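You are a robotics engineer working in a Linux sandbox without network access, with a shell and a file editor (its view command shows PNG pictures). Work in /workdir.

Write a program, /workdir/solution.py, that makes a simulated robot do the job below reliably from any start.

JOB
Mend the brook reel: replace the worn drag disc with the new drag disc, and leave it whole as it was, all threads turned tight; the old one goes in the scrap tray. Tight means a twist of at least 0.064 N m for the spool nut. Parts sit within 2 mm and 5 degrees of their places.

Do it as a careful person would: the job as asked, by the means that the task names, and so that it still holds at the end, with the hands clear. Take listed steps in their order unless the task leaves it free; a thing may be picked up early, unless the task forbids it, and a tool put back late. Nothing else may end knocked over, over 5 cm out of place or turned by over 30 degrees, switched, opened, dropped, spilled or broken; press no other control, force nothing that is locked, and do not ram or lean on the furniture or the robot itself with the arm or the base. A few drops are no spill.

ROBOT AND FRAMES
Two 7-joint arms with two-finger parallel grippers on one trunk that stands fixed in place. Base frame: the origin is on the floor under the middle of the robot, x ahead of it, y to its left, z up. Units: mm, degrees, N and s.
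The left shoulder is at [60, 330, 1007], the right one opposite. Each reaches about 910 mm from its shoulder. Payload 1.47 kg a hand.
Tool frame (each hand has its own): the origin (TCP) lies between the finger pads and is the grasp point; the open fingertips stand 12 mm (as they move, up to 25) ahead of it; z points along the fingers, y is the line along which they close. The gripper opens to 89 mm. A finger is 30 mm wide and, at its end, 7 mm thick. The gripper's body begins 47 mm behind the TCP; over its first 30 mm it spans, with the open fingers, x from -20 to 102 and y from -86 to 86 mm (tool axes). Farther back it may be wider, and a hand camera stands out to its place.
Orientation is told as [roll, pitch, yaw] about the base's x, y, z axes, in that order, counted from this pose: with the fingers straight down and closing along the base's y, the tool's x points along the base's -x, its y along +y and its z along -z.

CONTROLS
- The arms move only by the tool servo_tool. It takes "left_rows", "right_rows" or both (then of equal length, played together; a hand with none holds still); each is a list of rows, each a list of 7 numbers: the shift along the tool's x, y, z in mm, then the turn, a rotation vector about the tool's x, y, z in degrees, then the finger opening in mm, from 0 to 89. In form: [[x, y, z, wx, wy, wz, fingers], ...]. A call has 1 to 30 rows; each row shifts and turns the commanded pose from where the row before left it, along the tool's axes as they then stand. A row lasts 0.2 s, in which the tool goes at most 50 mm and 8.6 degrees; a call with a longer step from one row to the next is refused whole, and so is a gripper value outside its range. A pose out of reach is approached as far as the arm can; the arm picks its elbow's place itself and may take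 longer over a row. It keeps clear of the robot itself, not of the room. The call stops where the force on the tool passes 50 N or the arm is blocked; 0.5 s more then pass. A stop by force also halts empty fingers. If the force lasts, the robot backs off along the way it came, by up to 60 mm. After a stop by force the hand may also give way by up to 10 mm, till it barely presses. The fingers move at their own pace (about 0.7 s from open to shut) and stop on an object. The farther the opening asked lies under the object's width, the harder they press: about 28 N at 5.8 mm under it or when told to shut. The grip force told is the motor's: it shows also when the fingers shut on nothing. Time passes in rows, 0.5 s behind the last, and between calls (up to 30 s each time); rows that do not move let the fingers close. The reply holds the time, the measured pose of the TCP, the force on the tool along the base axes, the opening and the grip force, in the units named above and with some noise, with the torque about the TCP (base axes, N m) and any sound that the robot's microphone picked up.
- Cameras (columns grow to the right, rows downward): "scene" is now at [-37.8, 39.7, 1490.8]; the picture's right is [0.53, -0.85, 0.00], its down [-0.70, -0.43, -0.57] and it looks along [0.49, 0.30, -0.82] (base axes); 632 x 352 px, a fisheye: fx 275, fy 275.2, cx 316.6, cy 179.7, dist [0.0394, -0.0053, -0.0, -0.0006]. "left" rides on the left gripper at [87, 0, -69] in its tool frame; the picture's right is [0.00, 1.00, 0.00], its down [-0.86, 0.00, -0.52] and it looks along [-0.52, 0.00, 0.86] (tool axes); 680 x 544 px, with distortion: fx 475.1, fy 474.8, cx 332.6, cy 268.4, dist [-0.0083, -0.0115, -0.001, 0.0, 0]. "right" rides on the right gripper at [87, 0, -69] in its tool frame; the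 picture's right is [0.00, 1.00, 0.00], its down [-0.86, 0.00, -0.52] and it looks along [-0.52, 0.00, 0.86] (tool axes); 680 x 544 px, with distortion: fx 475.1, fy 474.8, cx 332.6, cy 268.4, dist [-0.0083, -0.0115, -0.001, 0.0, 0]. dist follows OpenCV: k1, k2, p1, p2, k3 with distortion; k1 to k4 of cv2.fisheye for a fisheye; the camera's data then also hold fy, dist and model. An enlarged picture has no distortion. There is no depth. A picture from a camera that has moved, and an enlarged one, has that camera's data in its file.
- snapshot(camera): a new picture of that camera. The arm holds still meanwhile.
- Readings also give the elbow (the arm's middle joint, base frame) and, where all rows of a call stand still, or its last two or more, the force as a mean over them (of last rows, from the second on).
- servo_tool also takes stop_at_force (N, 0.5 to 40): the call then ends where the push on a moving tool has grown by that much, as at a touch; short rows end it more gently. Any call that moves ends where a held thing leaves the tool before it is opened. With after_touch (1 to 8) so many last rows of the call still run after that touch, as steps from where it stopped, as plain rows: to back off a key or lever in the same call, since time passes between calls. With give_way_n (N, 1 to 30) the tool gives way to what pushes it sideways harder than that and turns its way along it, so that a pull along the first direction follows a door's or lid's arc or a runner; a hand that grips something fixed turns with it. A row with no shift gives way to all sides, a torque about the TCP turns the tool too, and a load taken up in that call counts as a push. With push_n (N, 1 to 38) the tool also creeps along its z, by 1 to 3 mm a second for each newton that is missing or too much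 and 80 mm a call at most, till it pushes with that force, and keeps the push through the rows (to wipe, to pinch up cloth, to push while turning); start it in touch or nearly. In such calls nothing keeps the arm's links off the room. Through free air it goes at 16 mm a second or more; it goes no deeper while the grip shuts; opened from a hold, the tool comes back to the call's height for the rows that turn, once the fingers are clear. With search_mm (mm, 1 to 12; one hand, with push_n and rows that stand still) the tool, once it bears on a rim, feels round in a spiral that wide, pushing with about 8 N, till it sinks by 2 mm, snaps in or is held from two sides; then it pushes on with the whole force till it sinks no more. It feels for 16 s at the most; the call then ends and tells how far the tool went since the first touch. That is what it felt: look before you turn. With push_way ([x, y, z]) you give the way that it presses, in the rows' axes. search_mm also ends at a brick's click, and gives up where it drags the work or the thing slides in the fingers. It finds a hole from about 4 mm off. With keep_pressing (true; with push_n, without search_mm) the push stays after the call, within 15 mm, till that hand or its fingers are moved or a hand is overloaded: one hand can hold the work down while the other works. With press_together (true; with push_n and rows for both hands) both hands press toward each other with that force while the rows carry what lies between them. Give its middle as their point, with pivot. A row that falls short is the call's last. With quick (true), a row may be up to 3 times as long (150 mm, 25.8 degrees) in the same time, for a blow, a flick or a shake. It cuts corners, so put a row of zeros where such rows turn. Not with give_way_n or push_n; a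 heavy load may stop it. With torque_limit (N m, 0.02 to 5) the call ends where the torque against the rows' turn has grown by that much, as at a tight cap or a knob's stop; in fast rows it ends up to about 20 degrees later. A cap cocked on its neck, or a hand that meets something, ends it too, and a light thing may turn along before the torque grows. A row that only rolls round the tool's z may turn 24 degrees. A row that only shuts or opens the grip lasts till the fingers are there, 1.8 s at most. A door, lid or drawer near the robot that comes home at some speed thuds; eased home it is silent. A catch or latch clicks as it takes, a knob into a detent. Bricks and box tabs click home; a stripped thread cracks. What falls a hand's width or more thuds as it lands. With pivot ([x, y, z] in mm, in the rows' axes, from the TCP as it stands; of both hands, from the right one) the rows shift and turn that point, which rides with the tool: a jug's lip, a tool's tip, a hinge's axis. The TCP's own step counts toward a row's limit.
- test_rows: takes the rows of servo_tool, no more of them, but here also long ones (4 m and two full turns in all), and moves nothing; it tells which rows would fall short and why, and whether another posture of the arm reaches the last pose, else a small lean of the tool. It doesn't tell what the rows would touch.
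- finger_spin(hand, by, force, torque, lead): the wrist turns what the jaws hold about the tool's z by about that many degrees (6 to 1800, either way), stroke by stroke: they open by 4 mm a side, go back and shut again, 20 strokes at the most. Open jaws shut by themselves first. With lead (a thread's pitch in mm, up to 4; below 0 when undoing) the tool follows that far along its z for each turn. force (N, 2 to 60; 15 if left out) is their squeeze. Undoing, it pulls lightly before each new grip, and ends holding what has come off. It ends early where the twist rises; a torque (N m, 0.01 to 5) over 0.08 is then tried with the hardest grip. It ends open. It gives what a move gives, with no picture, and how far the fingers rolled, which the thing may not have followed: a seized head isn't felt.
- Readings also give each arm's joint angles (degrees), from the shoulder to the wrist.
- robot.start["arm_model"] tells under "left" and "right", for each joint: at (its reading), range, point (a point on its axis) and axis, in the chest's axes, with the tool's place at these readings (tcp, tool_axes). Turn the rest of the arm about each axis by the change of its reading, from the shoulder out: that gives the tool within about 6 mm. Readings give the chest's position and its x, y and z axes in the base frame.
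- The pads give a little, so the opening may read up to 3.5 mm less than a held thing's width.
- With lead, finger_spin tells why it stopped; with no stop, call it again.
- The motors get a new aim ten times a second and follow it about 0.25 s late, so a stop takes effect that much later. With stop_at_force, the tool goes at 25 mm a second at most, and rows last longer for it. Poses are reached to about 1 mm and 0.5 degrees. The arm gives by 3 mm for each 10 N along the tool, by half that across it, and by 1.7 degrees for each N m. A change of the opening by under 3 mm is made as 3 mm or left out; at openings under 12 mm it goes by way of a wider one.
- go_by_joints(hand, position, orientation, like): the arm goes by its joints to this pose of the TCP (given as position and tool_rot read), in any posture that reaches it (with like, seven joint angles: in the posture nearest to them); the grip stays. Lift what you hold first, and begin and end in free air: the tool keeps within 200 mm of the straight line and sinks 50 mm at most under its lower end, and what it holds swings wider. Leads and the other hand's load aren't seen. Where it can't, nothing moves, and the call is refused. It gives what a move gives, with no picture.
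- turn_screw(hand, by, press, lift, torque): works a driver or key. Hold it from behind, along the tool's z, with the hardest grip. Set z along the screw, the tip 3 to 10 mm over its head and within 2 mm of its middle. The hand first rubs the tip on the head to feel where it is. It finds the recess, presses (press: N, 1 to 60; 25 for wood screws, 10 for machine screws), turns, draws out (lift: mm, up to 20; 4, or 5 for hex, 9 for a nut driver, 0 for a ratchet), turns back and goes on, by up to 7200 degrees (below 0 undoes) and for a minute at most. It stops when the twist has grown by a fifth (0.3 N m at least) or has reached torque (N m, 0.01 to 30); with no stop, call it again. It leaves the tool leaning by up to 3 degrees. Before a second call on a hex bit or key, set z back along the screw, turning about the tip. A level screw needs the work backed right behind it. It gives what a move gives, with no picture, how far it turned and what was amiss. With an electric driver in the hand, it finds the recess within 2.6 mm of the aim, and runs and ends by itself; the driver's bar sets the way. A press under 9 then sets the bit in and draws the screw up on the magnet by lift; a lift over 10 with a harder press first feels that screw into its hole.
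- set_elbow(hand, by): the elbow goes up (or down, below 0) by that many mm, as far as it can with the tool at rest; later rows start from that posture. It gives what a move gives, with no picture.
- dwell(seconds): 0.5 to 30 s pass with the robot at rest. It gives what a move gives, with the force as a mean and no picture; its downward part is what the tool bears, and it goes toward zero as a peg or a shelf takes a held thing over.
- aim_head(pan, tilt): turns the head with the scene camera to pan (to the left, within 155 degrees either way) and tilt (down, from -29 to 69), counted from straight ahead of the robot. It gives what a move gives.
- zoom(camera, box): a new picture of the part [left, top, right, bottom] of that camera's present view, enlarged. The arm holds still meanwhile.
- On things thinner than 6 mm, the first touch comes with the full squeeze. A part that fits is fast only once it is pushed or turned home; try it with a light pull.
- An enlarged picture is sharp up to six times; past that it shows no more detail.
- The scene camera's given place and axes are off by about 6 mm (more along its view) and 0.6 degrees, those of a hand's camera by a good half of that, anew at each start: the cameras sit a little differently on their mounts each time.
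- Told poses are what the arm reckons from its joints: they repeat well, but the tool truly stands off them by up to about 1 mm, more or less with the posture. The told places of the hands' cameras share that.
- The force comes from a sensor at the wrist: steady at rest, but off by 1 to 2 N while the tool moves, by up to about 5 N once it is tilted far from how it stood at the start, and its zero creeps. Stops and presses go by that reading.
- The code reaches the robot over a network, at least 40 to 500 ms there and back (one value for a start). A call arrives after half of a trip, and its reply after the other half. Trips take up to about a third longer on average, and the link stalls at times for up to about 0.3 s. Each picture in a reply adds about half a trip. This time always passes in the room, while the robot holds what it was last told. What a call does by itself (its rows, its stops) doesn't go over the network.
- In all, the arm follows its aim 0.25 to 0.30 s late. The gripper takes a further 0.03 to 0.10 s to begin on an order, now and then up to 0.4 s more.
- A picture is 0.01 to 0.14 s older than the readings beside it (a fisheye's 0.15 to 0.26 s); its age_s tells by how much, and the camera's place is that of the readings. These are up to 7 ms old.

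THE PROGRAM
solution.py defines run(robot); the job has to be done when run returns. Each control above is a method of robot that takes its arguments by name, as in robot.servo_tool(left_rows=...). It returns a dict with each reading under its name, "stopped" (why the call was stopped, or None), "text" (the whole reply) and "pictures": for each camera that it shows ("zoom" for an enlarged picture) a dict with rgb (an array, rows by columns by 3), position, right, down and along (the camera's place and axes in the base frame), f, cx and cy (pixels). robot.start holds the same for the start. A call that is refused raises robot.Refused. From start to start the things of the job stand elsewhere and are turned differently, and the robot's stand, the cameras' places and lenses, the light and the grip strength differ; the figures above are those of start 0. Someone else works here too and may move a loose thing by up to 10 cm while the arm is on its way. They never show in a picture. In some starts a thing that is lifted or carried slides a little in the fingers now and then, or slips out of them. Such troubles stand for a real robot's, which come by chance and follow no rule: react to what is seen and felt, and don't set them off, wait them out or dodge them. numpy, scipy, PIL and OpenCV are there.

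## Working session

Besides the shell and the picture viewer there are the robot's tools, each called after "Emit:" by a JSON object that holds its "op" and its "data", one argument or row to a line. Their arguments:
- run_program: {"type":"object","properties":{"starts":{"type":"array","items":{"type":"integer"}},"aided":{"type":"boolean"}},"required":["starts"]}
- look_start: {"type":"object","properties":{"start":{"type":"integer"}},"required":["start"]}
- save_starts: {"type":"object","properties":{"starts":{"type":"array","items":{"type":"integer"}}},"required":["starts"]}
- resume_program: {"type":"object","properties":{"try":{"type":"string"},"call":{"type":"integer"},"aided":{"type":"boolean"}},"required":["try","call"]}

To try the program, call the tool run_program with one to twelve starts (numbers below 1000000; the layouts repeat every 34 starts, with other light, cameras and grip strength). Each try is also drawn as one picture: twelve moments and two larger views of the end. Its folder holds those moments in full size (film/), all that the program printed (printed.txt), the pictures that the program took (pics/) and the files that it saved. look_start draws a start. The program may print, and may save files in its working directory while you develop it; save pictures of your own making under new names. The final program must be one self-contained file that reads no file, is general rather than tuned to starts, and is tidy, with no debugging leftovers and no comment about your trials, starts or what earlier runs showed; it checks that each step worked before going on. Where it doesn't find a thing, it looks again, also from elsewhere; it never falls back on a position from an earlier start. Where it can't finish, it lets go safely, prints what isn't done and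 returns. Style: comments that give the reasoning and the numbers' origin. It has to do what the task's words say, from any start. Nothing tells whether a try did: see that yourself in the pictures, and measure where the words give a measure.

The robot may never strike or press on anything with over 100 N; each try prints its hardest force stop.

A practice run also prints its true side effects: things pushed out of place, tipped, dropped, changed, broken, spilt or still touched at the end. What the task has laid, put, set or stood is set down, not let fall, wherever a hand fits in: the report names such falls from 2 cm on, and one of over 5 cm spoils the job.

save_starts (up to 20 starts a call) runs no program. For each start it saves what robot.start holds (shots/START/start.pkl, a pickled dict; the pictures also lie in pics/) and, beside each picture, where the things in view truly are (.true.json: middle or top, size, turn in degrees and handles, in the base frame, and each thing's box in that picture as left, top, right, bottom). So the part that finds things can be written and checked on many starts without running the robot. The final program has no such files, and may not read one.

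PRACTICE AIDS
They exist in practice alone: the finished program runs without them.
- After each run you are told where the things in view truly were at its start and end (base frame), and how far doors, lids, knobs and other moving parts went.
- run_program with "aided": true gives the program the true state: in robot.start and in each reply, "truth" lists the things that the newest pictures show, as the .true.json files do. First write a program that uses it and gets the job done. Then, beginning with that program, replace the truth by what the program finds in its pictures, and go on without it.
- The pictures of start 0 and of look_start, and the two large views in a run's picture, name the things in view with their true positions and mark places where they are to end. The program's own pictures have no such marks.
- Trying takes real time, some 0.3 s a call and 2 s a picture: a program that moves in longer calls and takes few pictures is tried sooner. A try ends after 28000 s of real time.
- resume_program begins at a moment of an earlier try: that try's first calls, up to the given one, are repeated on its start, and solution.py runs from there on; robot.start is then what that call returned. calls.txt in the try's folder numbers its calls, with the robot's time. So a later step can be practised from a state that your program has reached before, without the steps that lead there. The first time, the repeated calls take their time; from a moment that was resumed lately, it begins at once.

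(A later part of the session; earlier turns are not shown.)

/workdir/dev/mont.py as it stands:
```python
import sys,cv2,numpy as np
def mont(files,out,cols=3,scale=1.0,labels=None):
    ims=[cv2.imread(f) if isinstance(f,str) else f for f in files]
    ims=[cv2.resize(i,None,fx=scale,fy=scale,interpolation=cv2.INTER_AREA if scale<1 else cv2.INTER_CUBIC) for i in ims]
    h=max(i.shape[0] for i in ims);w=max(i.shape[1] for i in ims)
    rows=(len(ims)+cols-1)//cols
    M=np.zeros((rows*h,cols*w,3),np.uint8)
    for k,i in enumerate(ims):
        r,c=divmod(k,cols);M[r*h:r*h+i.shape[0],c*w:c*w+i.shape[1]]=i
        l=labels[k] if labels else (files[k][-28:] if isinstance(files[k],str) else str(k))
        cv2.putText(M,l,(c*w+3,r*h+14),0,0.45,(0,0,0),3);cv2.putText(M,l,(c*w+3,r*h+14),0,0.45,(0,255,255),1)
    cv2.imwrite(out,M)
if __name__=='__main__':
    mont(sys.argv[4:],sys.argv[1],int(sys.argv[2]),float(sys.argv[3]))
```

View /tmp/m.png

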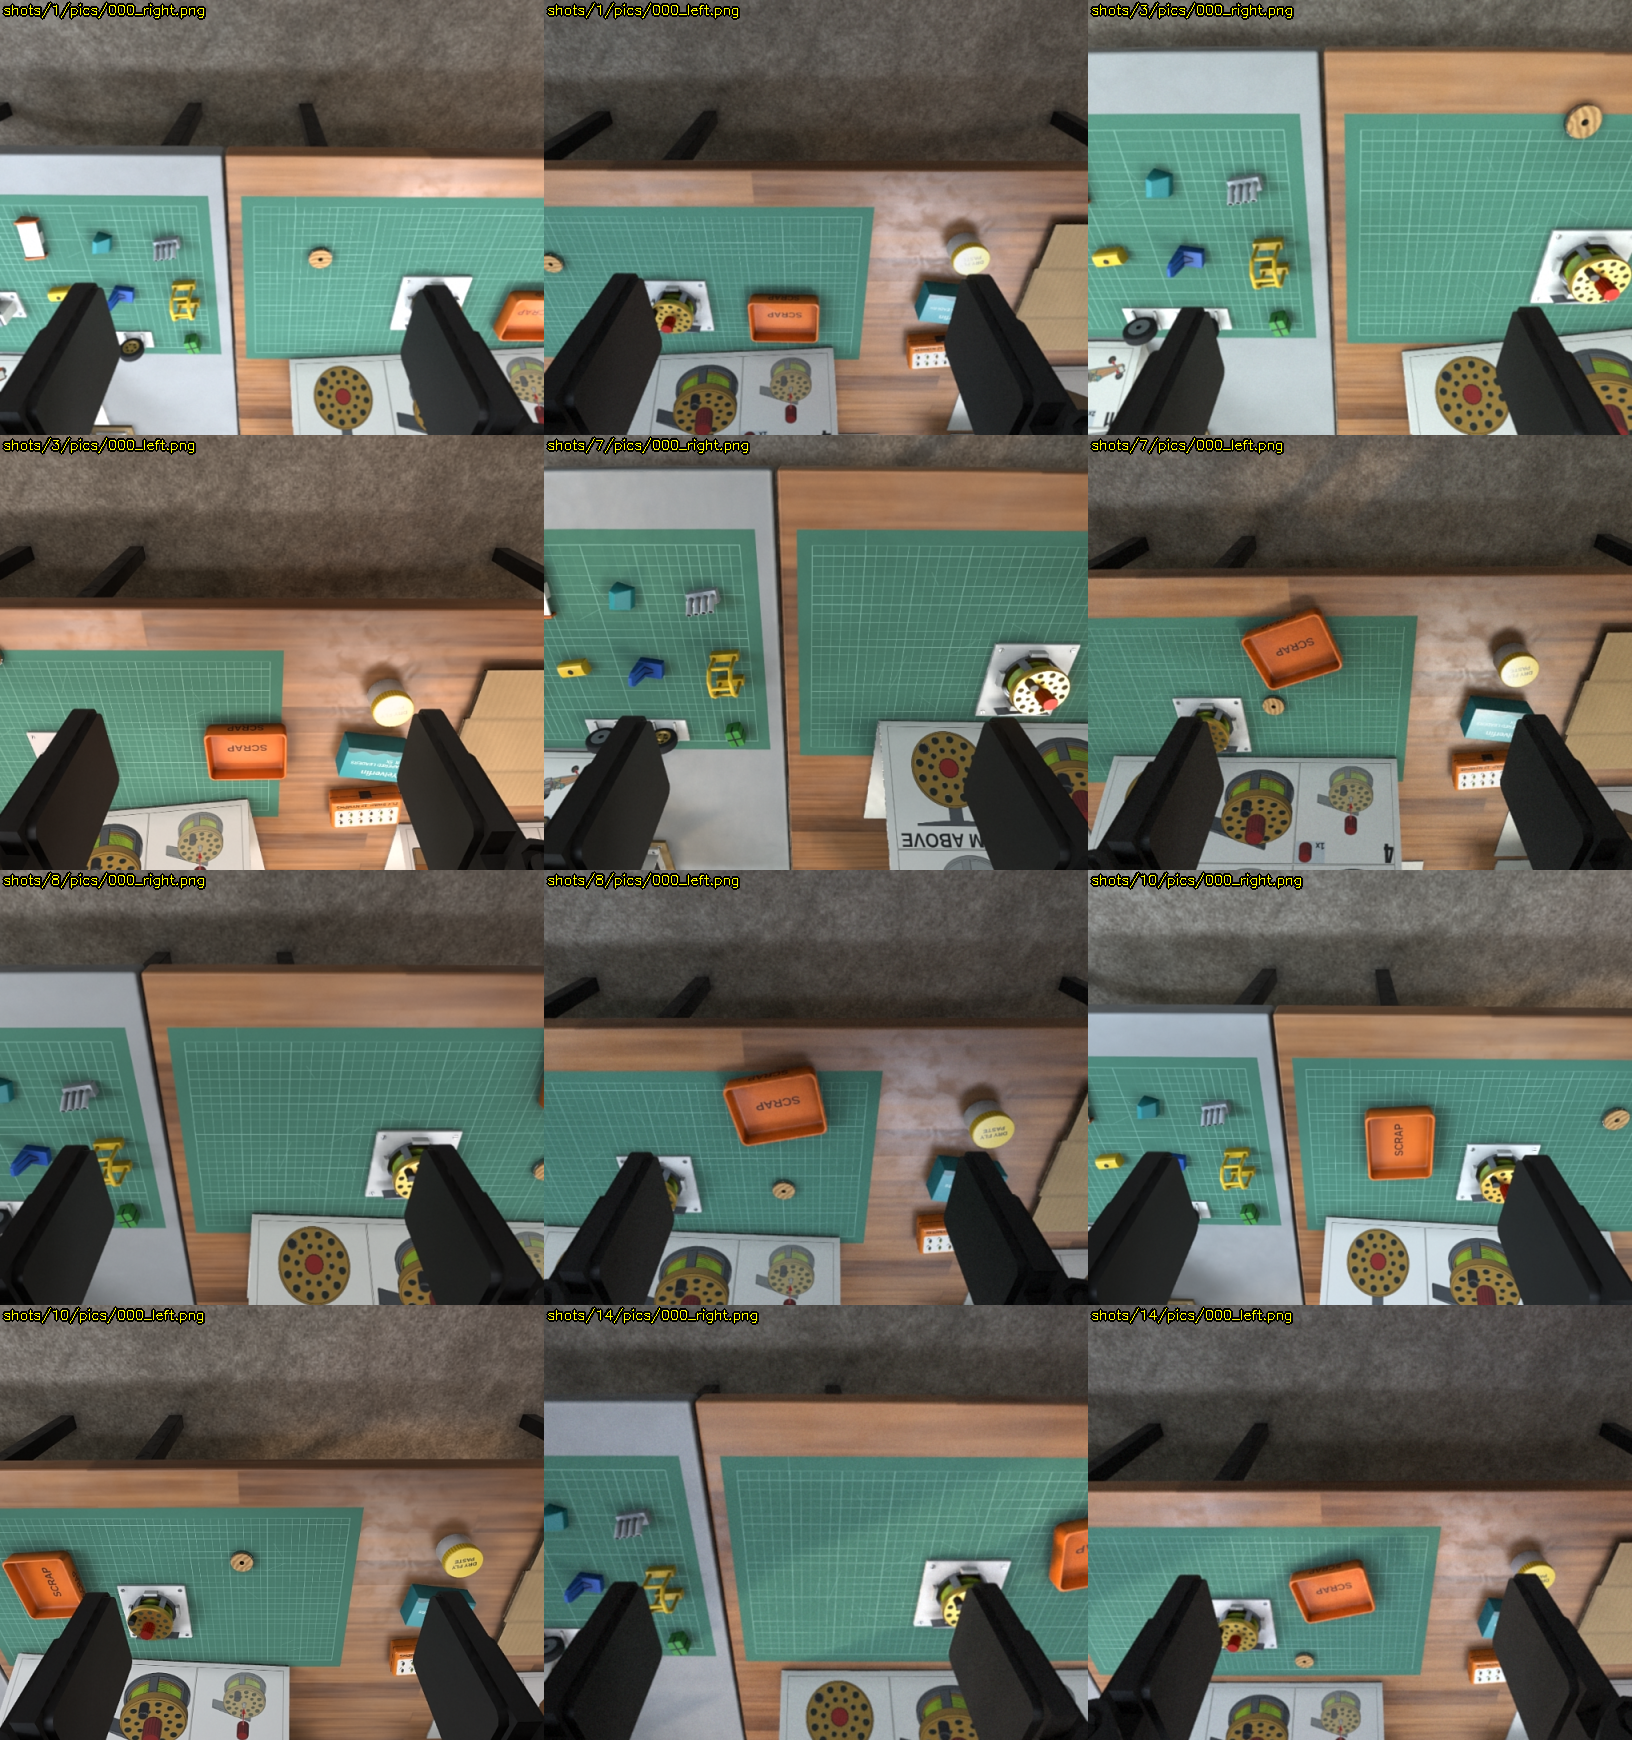

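View /tmp/m2.png

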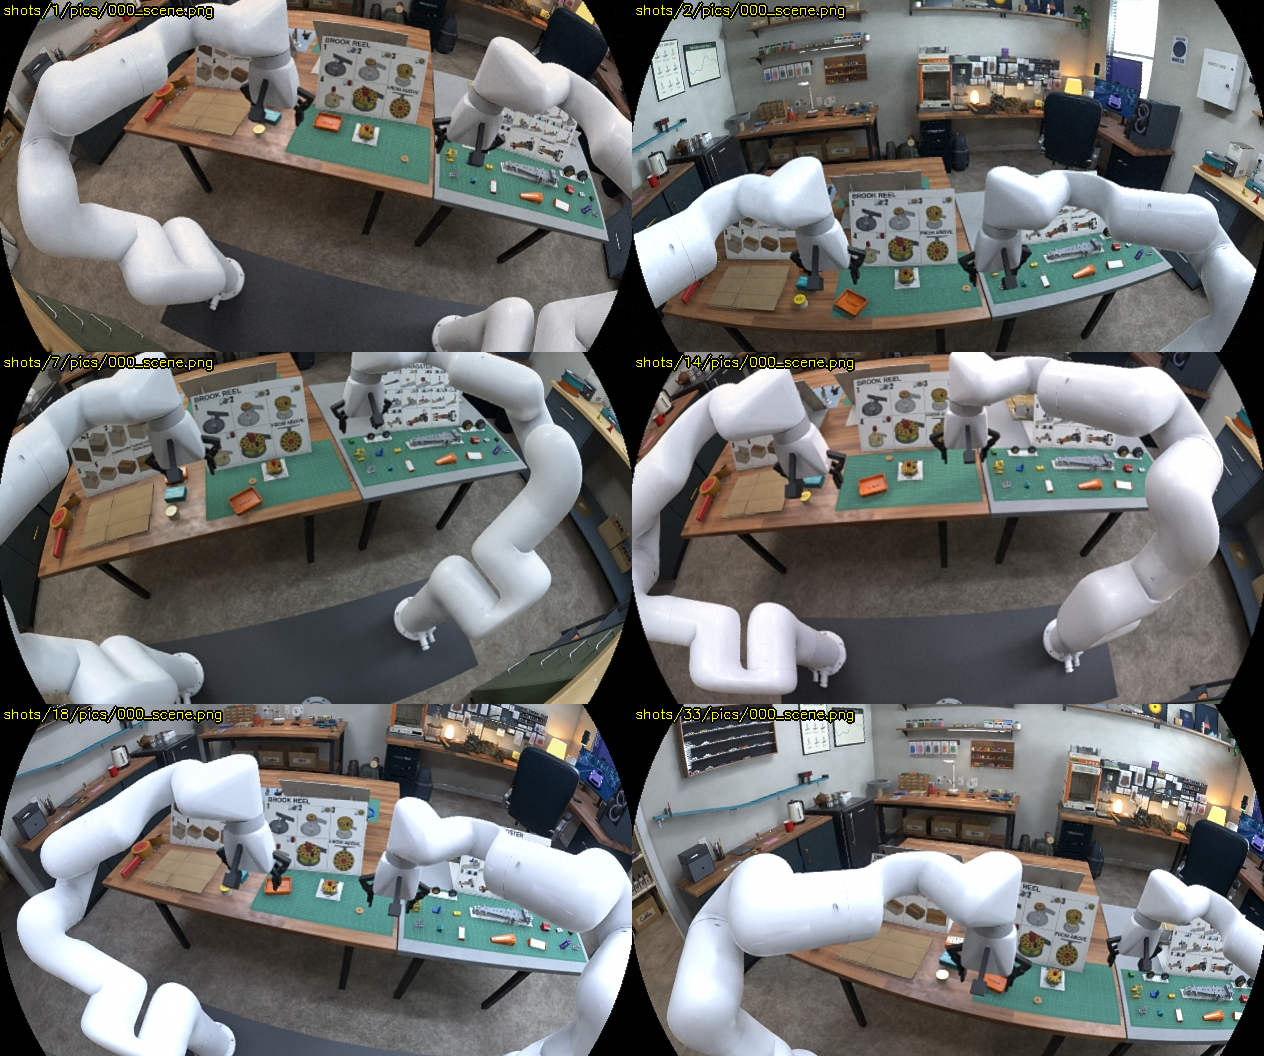

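```bash
cd /workdir; cat > dev/lib0.py <<'E'
import numpy as np, cv2, json
from scipy.spatial.transform import Rotation as Rot
R0=np.diag([-1.,1,-1])
def rotm(rpy): return Rot.from_euler('xyz',rpy,degrees=True).as_matrix()@R0
class Arm:
    def __init__(s,robot,side):
        s.r=robot;s.side=side;s.last=robot.start
        s.p=np.array(robot.start[side+'_position'],float);s.R=rotm(robot.start[side+'_tool_rot']);s.w=min(89,robot.start[side+'_width'])
    def sync(s,rep):
        s.last=rep;s.p=np.array(rep[s.side+'_position'],float);s.R=rotm(rep[s.side+'_tool_rot'])
    def rows(s,p,R,w,step=40,ang=8):
        d=np.array(p,float)-s.p;rv=Rot.from_matrix(s.R.T@R).as_rotvec()
        n=int(max(1,np.ceil(np.linalg.norm(d)/step),np.ceil(np.degrees(np.linalg.norm(rv))/ang)))
        out=[];Rc=s.R.copy()
        for i in range(n):
            out.append([*(Rc.T@d/n),*np.degrees(rv/n),w]);Rc=Rc@Rot.from_rotvec(rv/n).as_matrix()
        return [[float(v) for v in r] for r in out]
    def go(s,p=None,R=None,w=None,step=40,ang=8,hold=0,show=True,**kw):
        p=s.p if p is None else p;R=s.R if R is None else R
        if w is not None:s.w=w
        rows=s.rows(p,R,s.w,step,ang)+[[0,0,0,0,0,0,s.w]]*hold
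        for i in range(0,len(rows),30):
            rep=s.r.servo_tool(**{s.side+'_rows':rows[i:i+30]},**kw)
            if rep['stopped']:break
        s.sync(rep)
        if show: s.show(rep,'go %s'%np.round(p,1))
        return rep
    def show(s,rep,tag=''):
        k=s.side
        print(tag,'->',rep[k+'_position'],rep[k+'_tool_rot'],'F',rep[k+'_contact_force'],'T',rep[k+'_torque'],'w',rep[k+'_width'],rep[k+'_grasp_force'],'J',rep[k+'_joint angles'],'stop',rep['stopped'],'t',rep['time_s'],list(rep.get('pictures',{})))
def truth(rep,name):
    for t in rep.get('truth',[]):
        if t['name']==name and 'centre' in t:return t
E
cat > dev/e1.py <<'E'
def run(robot):
    print(robot.start.keys())
    print(robot.start.get('truth'))
    A=Arm(robot,'right')
    rep=robot.aim_head(pan=-5,tilt=35);print(rep['text'],rep['pictures'].keys())
    rep=robot.zoom(camera='scene',box=[260,110,380,230]);print(rep['text'])
    rep=A.go([600,-55,950],rotm([0,-40,0]));print(rep['text'])
    robot.snapshot(camera='right')
    rep=A.go([710,-55,850],rotm([0,0,0]))
    rep=robot.snapshot(camera='right');print(rep['text']);print(rep.get('truth'))
    rep=robot.zoom(camera='right',box=[232,170,432,370]);print(rep['text']);print({k:v for k,v in rep['pictures']['zoom'].items() if k!='rgb'},rep['pictures']['zoom']['rgb'].shape)
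    rep=A.go([690,-55,810],rotm([0,-30,0]))
    robot.snapshot(camera='right')
    rep=A.go([710,-55,850],rotm([0,0,0]))
    rep=A.go([710,-55,850],rotm([0,0,60]))
    robot.snapshot(camera='right')
    rep=A.go([710,-55,850],rotm([0,0,90]))
    robot.snapshot(camera='right')
E
cat dev/lib0.py dev/e1.py > solution.py
```

```text
(no output)
```

Emit:
{"op": "run_program", "data": {
  "starts": [0],
  "aided": true
}}

```text
start 0: the program ran to its end; ended at 13 s after 14 calls; force stops 0; side effects: none; picture: runs/003_start0/film.png
truly, at the start (base frame, mm): new drag disc middle [662.0, -185.0, 734.0], turned 69.0 degrees; reel spool middle [710.0, -55.0, 759.0], turned -130.0 degrees; spool nut middle [710.0, -55.0, 775.0], turned -90.0 degrees; scrap tray top [649.0, 141.0, 734.0], turned -73.0 degrees; paste tub middle [610.0, 340.0, 746.0], turned -78.0 degrees; scrap tray middle [649.0, 141.0, 741.0], turned -73.0 degrees; exhaust header middle [616.0, -405.0, 745.0], turned -80.0 degrees; leader packet middle [700.0, 334.0, 744.0], turned -98.0 degrees
truly, at the end (base frame, mm): new drag disc middle [662.0, -185.0, 734.0], turned 69.0 degrees; reel spool middle [710.0, -55.0, 759.0], turned -130.0 degrees; spool nut middle [710.0, -55.0, 775.0], turned -90.0 degrees; scrap tray top [649.0, 141.0, 734.0], turned -73.0 degrees; reel frame middle [716.0, -55.0, 754.0], turned -90.0 degrees; brook reel leaflet middle [882.0, -2.0, 863.0], turned -90.0 degrees; scrap tray middle [649.0, 141.0, 741.0], turned -73.0 degrees; paste tub middle [610.0, 340.0, 746.0], turned -78.0 degrees; leader packet middle [700.0, 334.0, 744.0], turned -98.0 degrees; nymph case middle [800.0, 338.0, 743.0], turned -84.0 degrees
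 38.0], 'yaw': -90.0, 'tilt': 0, 'foot_top_z': [735.0, 773.0]}, {'name': 'brook reel leaflet', 'centre': [882.0, -2.0, 863.0], 'size': [420.0, 193.0, 265.0], 'yaw': -90.0, 'tilt': 0, 'foot_top_z': [730.0, 995.0]}, {'name': 'scrap tray', 'centre': [649.0, 141.0, 741.0], 'size': [100.0, 80.0, 22.0], 'yaw': -73.0, 'tilt': 0, 'foot_top_z': [730.0, 752.0]}, {'name': 'roll cage', 'centre': [700.0, -390.0, 753.0], 'size': [30.0, 42.0, 45.0], 'yaw': -85.0, 'tilt': 0, 'foot_top_z': [730.0, 775.0]}, {'name': 'parachute pack', 'centre': [795.0, -390.0, 739.0], 'size': [18.0, 24.0, 18.0], 'yaw': -75.0, 'tilt': 0, 'foot_top_z': [730.0, 748.0]}, {'name': 'paste tub', 'centre': [610.0, 340.0, 746.0], 'size': [45.0, 45.0, 32.0], 'yaw': -78.0, 'tilt': 0, 'foot_top_z': [730.0, 762.0]}, {'name': 'exhaust header', 'centre': [616.0, -405.0, 745.0], 'size': [30.0, 16.0, 29.0], 'yaw': -80.0, 'tilt': 0, 'foot_top_z': [730.0, 759.0]}, {'name': 'leader packet', 'centre': [700.0, 334.0, 744.0], 'size': [80.0, 52.0, 28.0], 'yaw': -98.0, 'tilt': 0, 'foot_top_z': [730.0, 758.0]}, {'name': 'nymph case', 'centre': [800.0, 338.0, 743.0], 'size': [96.0, 56.0, 26.0], 'yaw': -84.0, 'tilt': 0, 'foot_top_z': [730.0, 756.0]}, {'name': 'racing seat', 'centre': [700.0, -475.0, 747.0], 'size': [26.0, 20.0, 35.0], 'yaw': -100.0, 'tilt': 0, 'foot_top_z': [730.0, 765.0]}, {'name': 'thin wheel', 'centre': [795.0, -477.0, 751.0], 'size': [36.0, 36.0, 12.0], 'yaw': -90.0, 'tilt': 90, 'foot_top_z': [733.0, 769.0]}]
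2.72 times; it has an f, cx and cy of its own
{'position': array([623.9, -56.2, 920.1]), 'right': array([-0.005 ,  1.    ,  0.0056]), 'down': array([0.8541, 0.0013, 0.5201]), 'along': array([ 0.5201,  0.0074, -0.854 ]), 'f': 1293.8, 'cx': 341.5, 'cy': 268.0, 'age_s': 0.027} (545, 680, 3)
go [690 -55 810] -> [689.6, -54.5, 809.8] [0.0, -29.8, 0.1] F [-0.2, -0.1, -0.2] T [0.05, -0.08, 0.03] w 88.8 0.1 J [50.5, 43.4, -28.0, 99.6, 11.0, 15.1, -156.3] stop None t 8.2 []
go [710 -55 850] -> [709.4, -54.9, 848.6] [0.0, -0.1, -0.4] F [-0.2, 0.3, 0.0] T [-0.05, -0.03, -0.01] w 88.8 0.1 J [29.9, 59.9, -16.3, 46.4, 14.5, 75.1, -161.8] stop None t 10.4 []
go [710 -55 850] -> [710.5, -55.6, 850.1] [0.0, -0.1, 37.3] F [0.0, 0.3, 0.1] T [-0.03, 0.02, -0.01] w 88.8 0.2 J [0.3, 79.6, 85.1, 41.5, -79.5, 94.4, -175.5] stop None t 12.2 []
go [710 -55 850] -> [709.4, -55.3, 850.2] [0.0, -0.1, 37.7] F [0.0, 0.3, 0.3] T [-0.03, 0.01, 0.0] w 88.8 0.1 J [0.0, 83.4, 95.3, 42.0, -89.5, 98.3, -175.4] stop None t 13.1 []
```

```bash
cd /workdir; ls runs/003_start0 runs/003_start0/*/; cat runs/003_start0/calls.txt; grep -v "^\[{" runs/003_start0/printed.txt | cut -c1-300 | head -90; python3 dev/mont.py /tmp/m.png 3 0.9 runs/003_start0/pics/00[1-9]*.png
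```

```text
runs/003_start0:
calls.txt
film
film.png
pics
printed.txt
solution.py

runs/003_start0/film/:
00_0s.png
01_0s.png
02_6s.png
03_6s.png
04_6s.png
05_6s.png
06_12s.png
07_12s.png
08_12s.png
09_12s.png
10_13s.png
11_13s.png

runs/003_start0/pics/:
000_left.json
000_left.png
000_right.json
000_right.png
000_scene.json
000_scene.png
002_zoom.json
002_zoom.png
004_right.json
004_right.png
007_right.json
007_right.png
008_zoom.json
008_zoom.png
010_right.json
010_right.png
014_right.json
014_right.png
016_right.json
016_right.png
1 1.5 s aim_head
2 1.6 s zoom
3 3.8 s servo_tool
4 3.8 s snapshot
5 6.2 s servo_tool
6 6.5 s snapshot
7 6.6 s zoom
8 8.2 s servo_tool
9 8.2 s snapshot
10 10.4 s servo_tool
11 12.2 s servo_tool
12 12.3 s snapshot
13 13.1 s servo_tool
14 13.2 s snapshot
dict_keys(['stopped', 'text', 'time_s', 'left_position', 'left_tool_rot', 'left_contact_force', 'left_torque', 'left_width', 'left_grasp_force', 'left_joint angles', 'left_elbow', 'right_position', 'right_tool_rot', 'right_contact_force', 'right_torque', 'right_width', 'right_grasp_force', 'right_jo
time_s: 1.5
left_position: [422.4, 189.4, 1032.5]
left_tool_rot: [0.0, 0.0, 0.0]
left_contact_force: [0.0, 0.0, -0.1]
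left_torque: [0.0, 0.0, 0.0]
left_width: 88.8
left_grasp_force: 0.0
left_joint angles: [38.8, -18.2, -15.3, 123.9, -4.9, 73.8, -154.4]
left_elbow: [35.0, 367.9, 1301.0]
right_position: [436.0, -234.8, 1080.4]
right_tool_rot: [0.0, 0.0, -0.1]
right_contact_force: [0.1, 0.2, -0.1]
right_torque: [-0.03, 0.02, 0.0]
right_width: 88.8
right_grasp_force: 0.1
right_joint angles: [77.3, -30.1, -48.2, 115.2, -22.0, 86.2, -145.2]
right_elbow: [73.0, -452.0, 1278.0]
chest position: [0.3, -0.0, 1007.1]
chest axes: [[1.0, 0.0, 0.0], [0.0, 1.0, 0.0], [0.0, 0.0, 1.0]]
head pan, tilt: [-5.0, 35.1] dict_keys([])
5.09 times; it has an f, cx and cy of its own
go [600 -55 950] -> [599.6, -54.4, 949.0] [-0.4, -39.9, 0.1] F [0.0, 0.5, 0.1] T [0.01, -0.07, 0.01] w 88.8 0.0 J [80.1, 16.3, -53.3, 122.0, -28.4, 15.1, -122.7] stop None t 3.8 []
time_s: 3.8
left_position: [422.3, 189.5, 1032.5]
left_tool_rot: [0.0, 0.0, 0.0]
left_contact_force: [-0.1, -0.4, 0.1]
left_torque: [0.05, 0.0, 0.0]
left_width: 88.8
left_grasp_force: 0.0
left_joint angles: [38.8, -18.2, -15.3, 123.9, -4.9, 73.8, -154.4]
left_elbow: [35.0, 367.9, 1301.0]
right_position: [599.6, -54.4, 949.0]
right_tool_rot: [-0.4, -39.9, 0.1]
right_contact_force: [0.0, 0.5, 0.1]
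right_torque: [0.01, -0.07, 0.01]
right_width: 88.8
right_grasp_force: 0.0
right_joint angles: [80.1, 16.3, -53.3, 122.0, -28.4, 15.1, -122.7]
right_elbow: [121.0, -226.0, 1278.8]
right joints allow a turn about the tool's z of: [360.0, -60.0]
chest position: [0.3, 0.1, 1007.1]
chest axes: [[1.0, 0.0001, 0.0001], [-0.0001, 1.0, -0.0001], [-0.0001, 0.0001, 1.0]]
head pan, tilt: [-5.0, 35.1]
go [710 -55 850] -> [711.0, -55.0, 851.9] [0.3, -0.2, 0.3] F [0.0, -0.1, -0.1] T [0.01, 0.0, 0.0] w 88.8 0.1 J [29.8, 60.2, -16.8, 45.5, 15.3, 75.6, -162.8] stop None t 6.2 []
taken
2.72 times; it has an f, cx and cy of its own
{'position': array([623.9, -56.2, 920.1]), 'right': array([-0.005 ,  1.    ,  0.0056]), 'down': array([0.8541, 0.0013, 0.5201]), 'along': array([ 0.5201,  0.0074, -0.854 ]), 'f': 1293.8, 'cx': 341.5, 'cy': 268.0, 'age_s': 0.027} (545, 680, 3)
go [690 -55 810] -> [689.6, -54.5, 809.8] [0.0, -29.8, 0.1] F [-0.2, -0.1, -0.2] T [0.05, -0.08, 0.03] w 88.8 0.1 J [50.5, 43.4, -28.0, 99.6, 11.0, 15.1, -156.3] stop None t 8.2 []
go [710 -55 850] -> [709.4, -54.9, 848.6] [0.0, -0.1, -0.4] F [-0.2, 0.3, 0.0] T [-0.05, -0.03, -0.01] w 88.8 0.1 J [29.9, 59.9, -16.3, 46.4, 14.5, 75.1, -161.8] stop None t 10.4 []
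go [710 -55 850] -> [710.5, -55.6, 850.1] [0.0, -0.1, 37.3] F [0.0, 0.3, 0.1] T [-0.03, 0.02, -0.01] w 88.8 0.2 J [0.3, 79.6, 85.1, 41.5, -79.5, 94.4, -175.5] stop None t 12.2 []
go [710 -55 850] -> [709.4, -55.3, 850.2] [0.0, -0.1, 37.7] F [0.0, 0.3, 0.3] T [-0.03, 0.01, 0.0] w 88.8 0.1 J [0.0, 83.4, 95.3, 42.0, -89.5, 98.3, -175.4] stop None t 13.1 []
```

View /tmp/m.png

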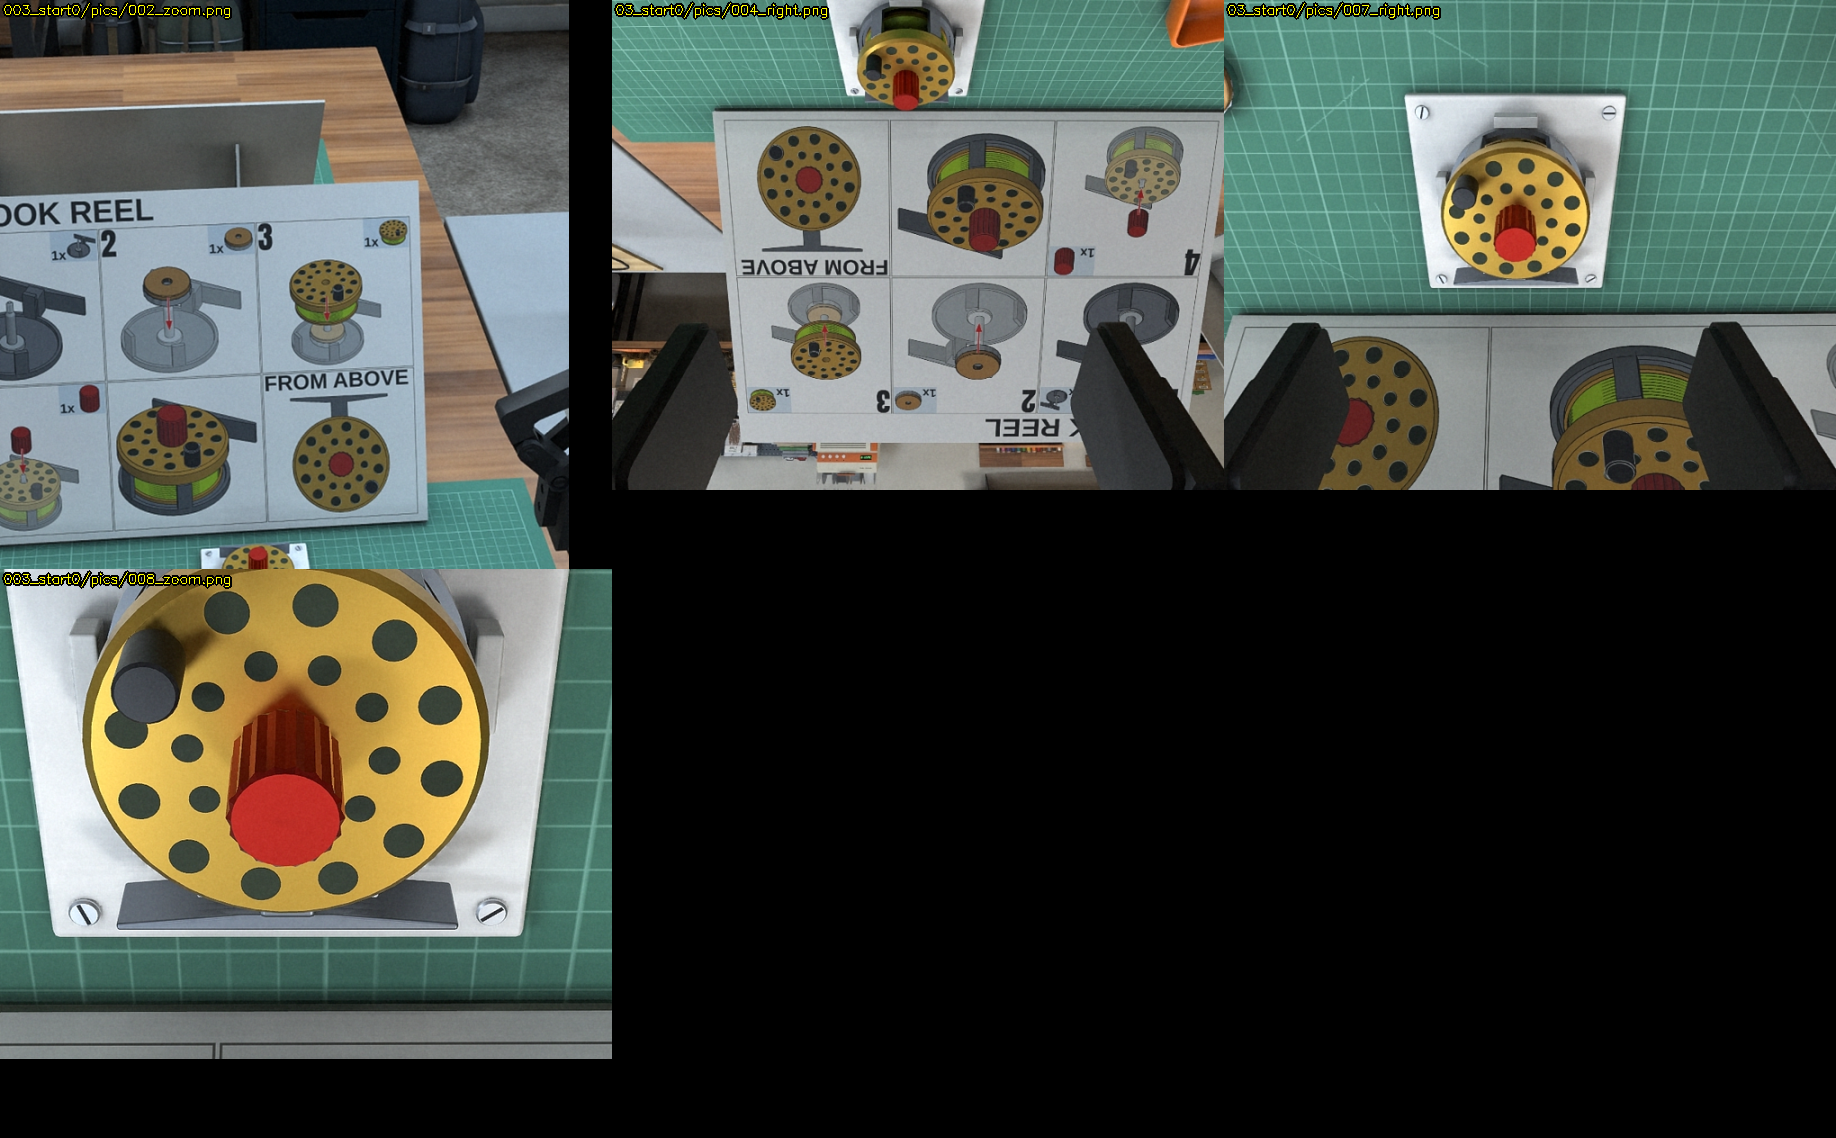

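```bash
cd /workdir; python3 dev/mont.py /tmp/m.png 2 1.2 runs/003_start0/pics/01[0-4]*.png
```

```text
(no output)
```

View /tmp/m.png

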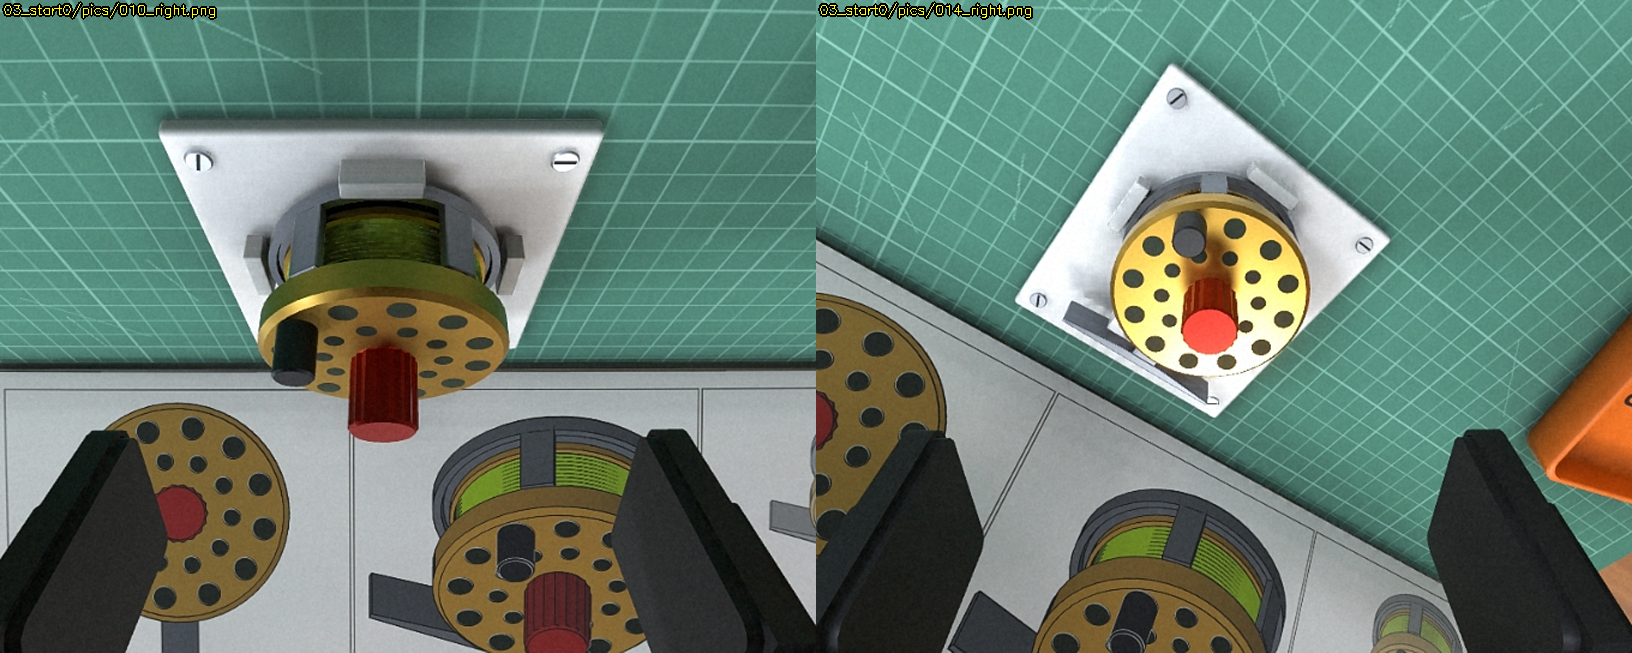

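View /workdir/runs/003_start0/film.png

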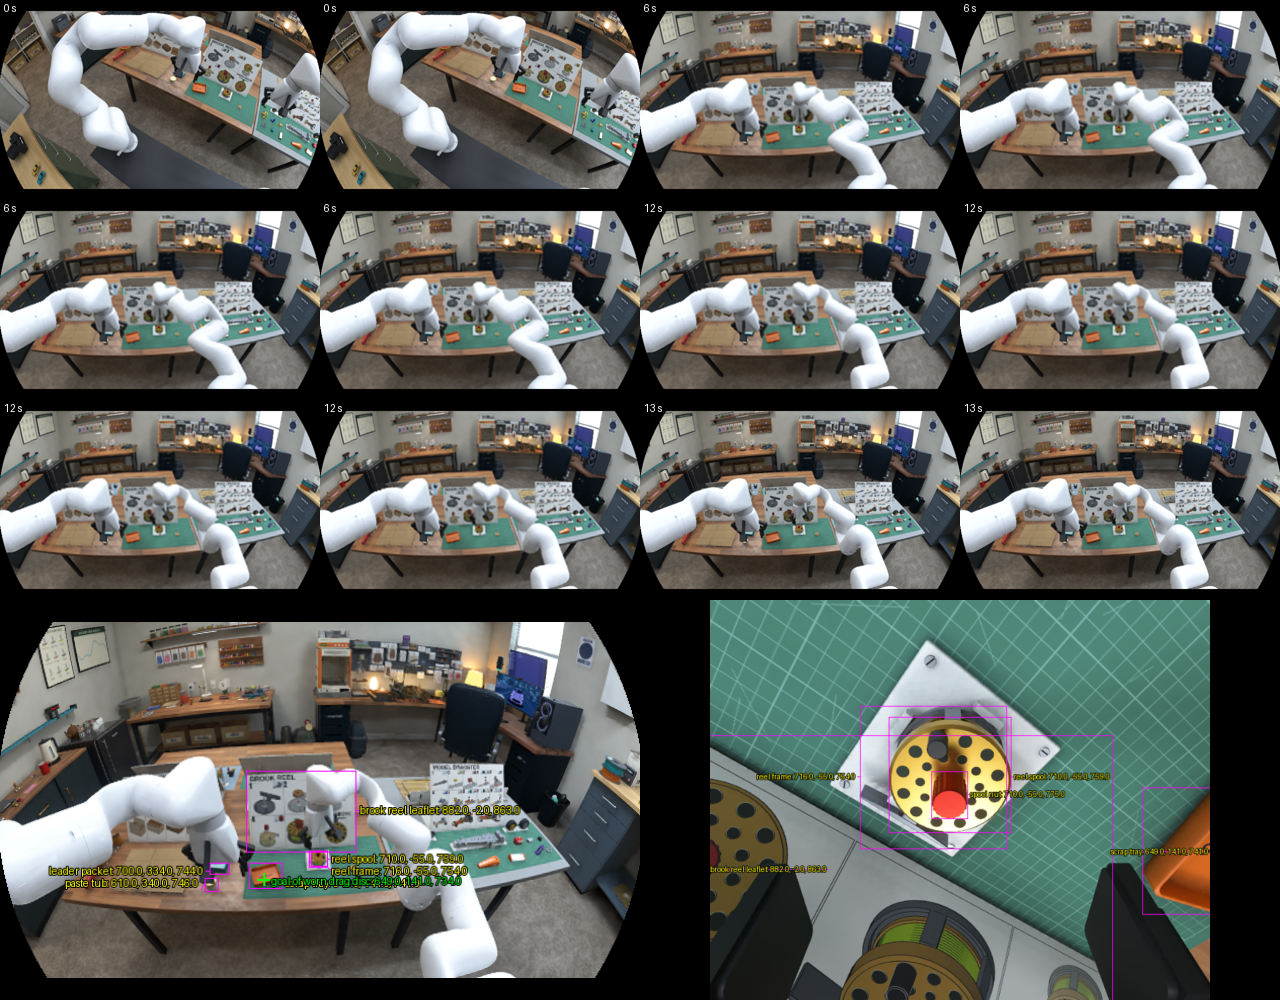

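```bash
cd /workdir; cat > dev/e2.py <<'E'
def run(robot):
    A=Arm(robot,'right')
    rep=A.go([620,-120,800],rotm([0,0,0]))
    for i in range(3):
        rep=robot.dwell(seconds=0.5);A.show(rep,'dwell')
    for i in range(2):
        rep=robot.servo_tool(right_rows=[[0,0,0,0,0,0,89]]*2);A.show(rep,'zero')
    for i in range(4):
        rep=robot.servo_tool(right_rows=[[0.3,0,0,0,0,0,89]]);A.show(rep,'x-0.3')
    A.sync(rep)
    for i in range(3): A.go([620,-120,800],rotm([0,0,0]),hold=1)
    for w in (89,70,59,45,38,30,24,16,0):
        A.go([620,-120,762],rotm([0,0,0]),w=w,hold=4,show=False)
        robot.snapshot(camera='right')
        rep=A.go([620,-120,738],step=1,stop_at_force=2)
        rep=robot.dwell(seconds=0.5);A.show(rep,'dwell');A.sync(rep)
    print(rep['text'])
    A.go([620,-120,800],w=89)
    A.go([662,-185,770],hold=2)
    robot.snapshot(camera='right')
    robot.zoom(camera='right',box=[232,230,432,430])
    A.go([662,-185,760],rotm([0,-25,0]),hold=2)
    robot.snapshot(camera='right')
    robot.zoom(camera='right',box=[232,230,432,430])
E
cat dev/lib0.py dev/e2.py > solution.py
```

```text
(no output)
```

Emit:
{"op": "run_program", "data": {
  "starts": [0],
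  "aided": true
}}

```text
start 0: the program ran to its end; ended at 72 s after 56 calls; force stops 0; side effects: none; picture: runs/004_start0/film.png
truly, at the start (base frame, mm): new drag disc middle [662.0, -185.0, 734.0], turned 69.0 degrees; reel spool middle [710.0, -55.0, 759.0], turned -130.0 degrees; spool nut middle [710.0, -55.0, 775.0], turned -90.0 degrees; scrap tray top [649.0, 141.0, 734.0], turned -73.0 degrees; paste tub middle [610.0, 340.0, 746.0], turned -78.0 degrees; scrap tray middle [649.0, 141.0, 741.0], turned -73.0 degrees; exhaust header middle [616.0, -405.0, 745.0], turned -80.0 degrees; leader packet middle [700.0, 334.0, 744.0], turned -98.0 degrees
truly, at the end (base frame, mm): new drag disc middle [662.0, -185.0, 734.0], turned 69.0 degrees; reel spool middle [710.0, -55.0, 759.0], turned -130.0 degrees; scrap tray top [649.0, 141.0, 734.0], turned -73.0 degrees; reel frame middle [716.0, -55.0, 754.0], turned -90.0 degrees; exhaust header middle [616.0, -405.0, 745.0], turned -80.0 degrees; brook reel leaflet middle [882.0, -2.0, 863.0], turned -90.0 degrees; racing seat middle [700.0, -475.0, 747.0], turned -100.0 degrees; wind deflector middle [615.0, -484.0, 739.0], turned -104.0 degrees; scrap tray middle [649.0, 141.0, 741.0], turned -73.0 degrees; paste tub middle [610.0, 340.0, 746.0], turned -78.0 degrees; small wing middle [608.0, -570.0, 738.0], turned -95.0 degrees; leader packet middle [700.0, 334.0, 744.0], turned -98.0 degrees
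-0.1, 0.0, -0.1] F [-0.2, 0.1, 0.2] T [-0.03, -0.02, -0.01] w 24.0 0.1 J [31.6, 41.2, -12.9, 95.8, 12.1, 44.4, -166.8] stop None t 56.7 []
go [ 620 -120  738] -> [620.1, -120.1, 755.3] [-0.1, 0.1, -0.1] F [-0.3, -0.3, 0.7] T [0.02, -0.02, 0.0] w 16.1 0.1 J [31.3, 41.2, -12.6, 95.7, 11.8, 44.5, -166.7] stop stopped in row 9 (right hand): the force on the tool changed by as much as was asked; the commanded pose now lies on the row's line, as far along as the tool got t 60.8 []
dwell -> [620.2, -120.1, 755.3] [-0.1, 0.0, -0.1] F [-0.2, 0.0, 0.4] T [0.0, -0.01, 0.0] w 16.1 0.0 J [31.3, 41.2, -12.6, 95.7, 11.8, 44.4, -166.7] stop None t 61.9 []
go [ 620 -120  738] -> [620.0, -120.1, 754.4] [-0.1, 0.0, -0.1] F [-0.1, 0.0, 0.4] T [-0.01, -0.01, 0.0] w 0.0 22.6 J [31.0, 41.2, -12.3, 95.8, 11.6, 44.3, -166.6] stop stopped in row 10 (right hand): the force on the tool changed by as much as was asked; the commanded pose now lies on the row's line, as far along as the tool got t 66.1 []
dwell -> [620.1, -120.1, 754.4] [-0.1, 0.0, -0.1] F [-0.3, 0.0, 0.5] T [-0.01, -0.04, 0.0] w 0.0 22.5 J [31.0, 41.3, -12.4, 95.7, 11.6, 44.3, -166.6] stop None t 67.2 []
time_s: 67.2
left_position: [422.4, 189.4, 1032.5]
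left_tool_rot: [0.0, 0.0, 0.0]
left_contact_force: [-0.1, -0.6, 0.3]
left_mean force: [0.07, -0.28, 0.23]
left_torque: [0.07, -0.01, -0.01]
left_width: 88.8
left_grasp_force: 0.1
left_joint angles: [38.8, -18.2, -15.3, 123.9, -4.9, 73.8, -154.4]
left_elbow: [35.0, 367.9, 1301.0]
right_position: [620.1, -120.1, 754.4]
right_tool_rot: [-0.1, 0.0, -0.1]
right_contact_force: [-0.3, 0.0, 0.5]
right_mean force: [-0.27, -0.08, 0.34]
right_torque: [-0.01, -0.04, 0.0]
right_width: 0.0
right_grasp_force: 22.5
right_joint angles: [31.0, 41.3, -12.4, 95.7, 11.6, 44.3, -166.6]
right_elbow: [264.0, -219.9, 1193.0]
chest position: [0.3, -0.0, 1007.1]
chest axes: [[1.0, 0.0, 0.0], [0.0, 1.0, 0.0], [0.0, 0.0, 1.0]]
head pan, tilt: [31.8, 55.0]
go [ 620 -120  800] -> [618.9, -120.6, 800.1] [0.1, -0.1, -0.1] F [0.0, 0.2, 0.3] T [-0.02, 0.01, -0.01] w 88.8 0.1 J [31.1, 36.1, -12.6, 96.0, 9.9, 48.9, -165.6] stop None t 68.3 []
go [ 662 -185  770] -> [663.1, -184.8, 769.7] [0.1, -0.1, 0.0] F [-0.2, -0.1, 0.1] T [0.01, -0.04, -0.01] w 88.8 0.1 J [20.1, 42.9, -8.2, 89.2, 7.5, 48.3, -170.9] stop None t 69.9 []
go [ 662 -185  760] -> [661.6, -185.0, 760.1] [0.3, -25.0, -0.2] F [-0.1, -0.1, 0.3] T [0.04, -0.04, 0.03] w 88.8 0.1 J [22.7, 36.0, -9.6, 114.9, -10.1, 5.4, -153.9] stop None t 71.9 []
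```

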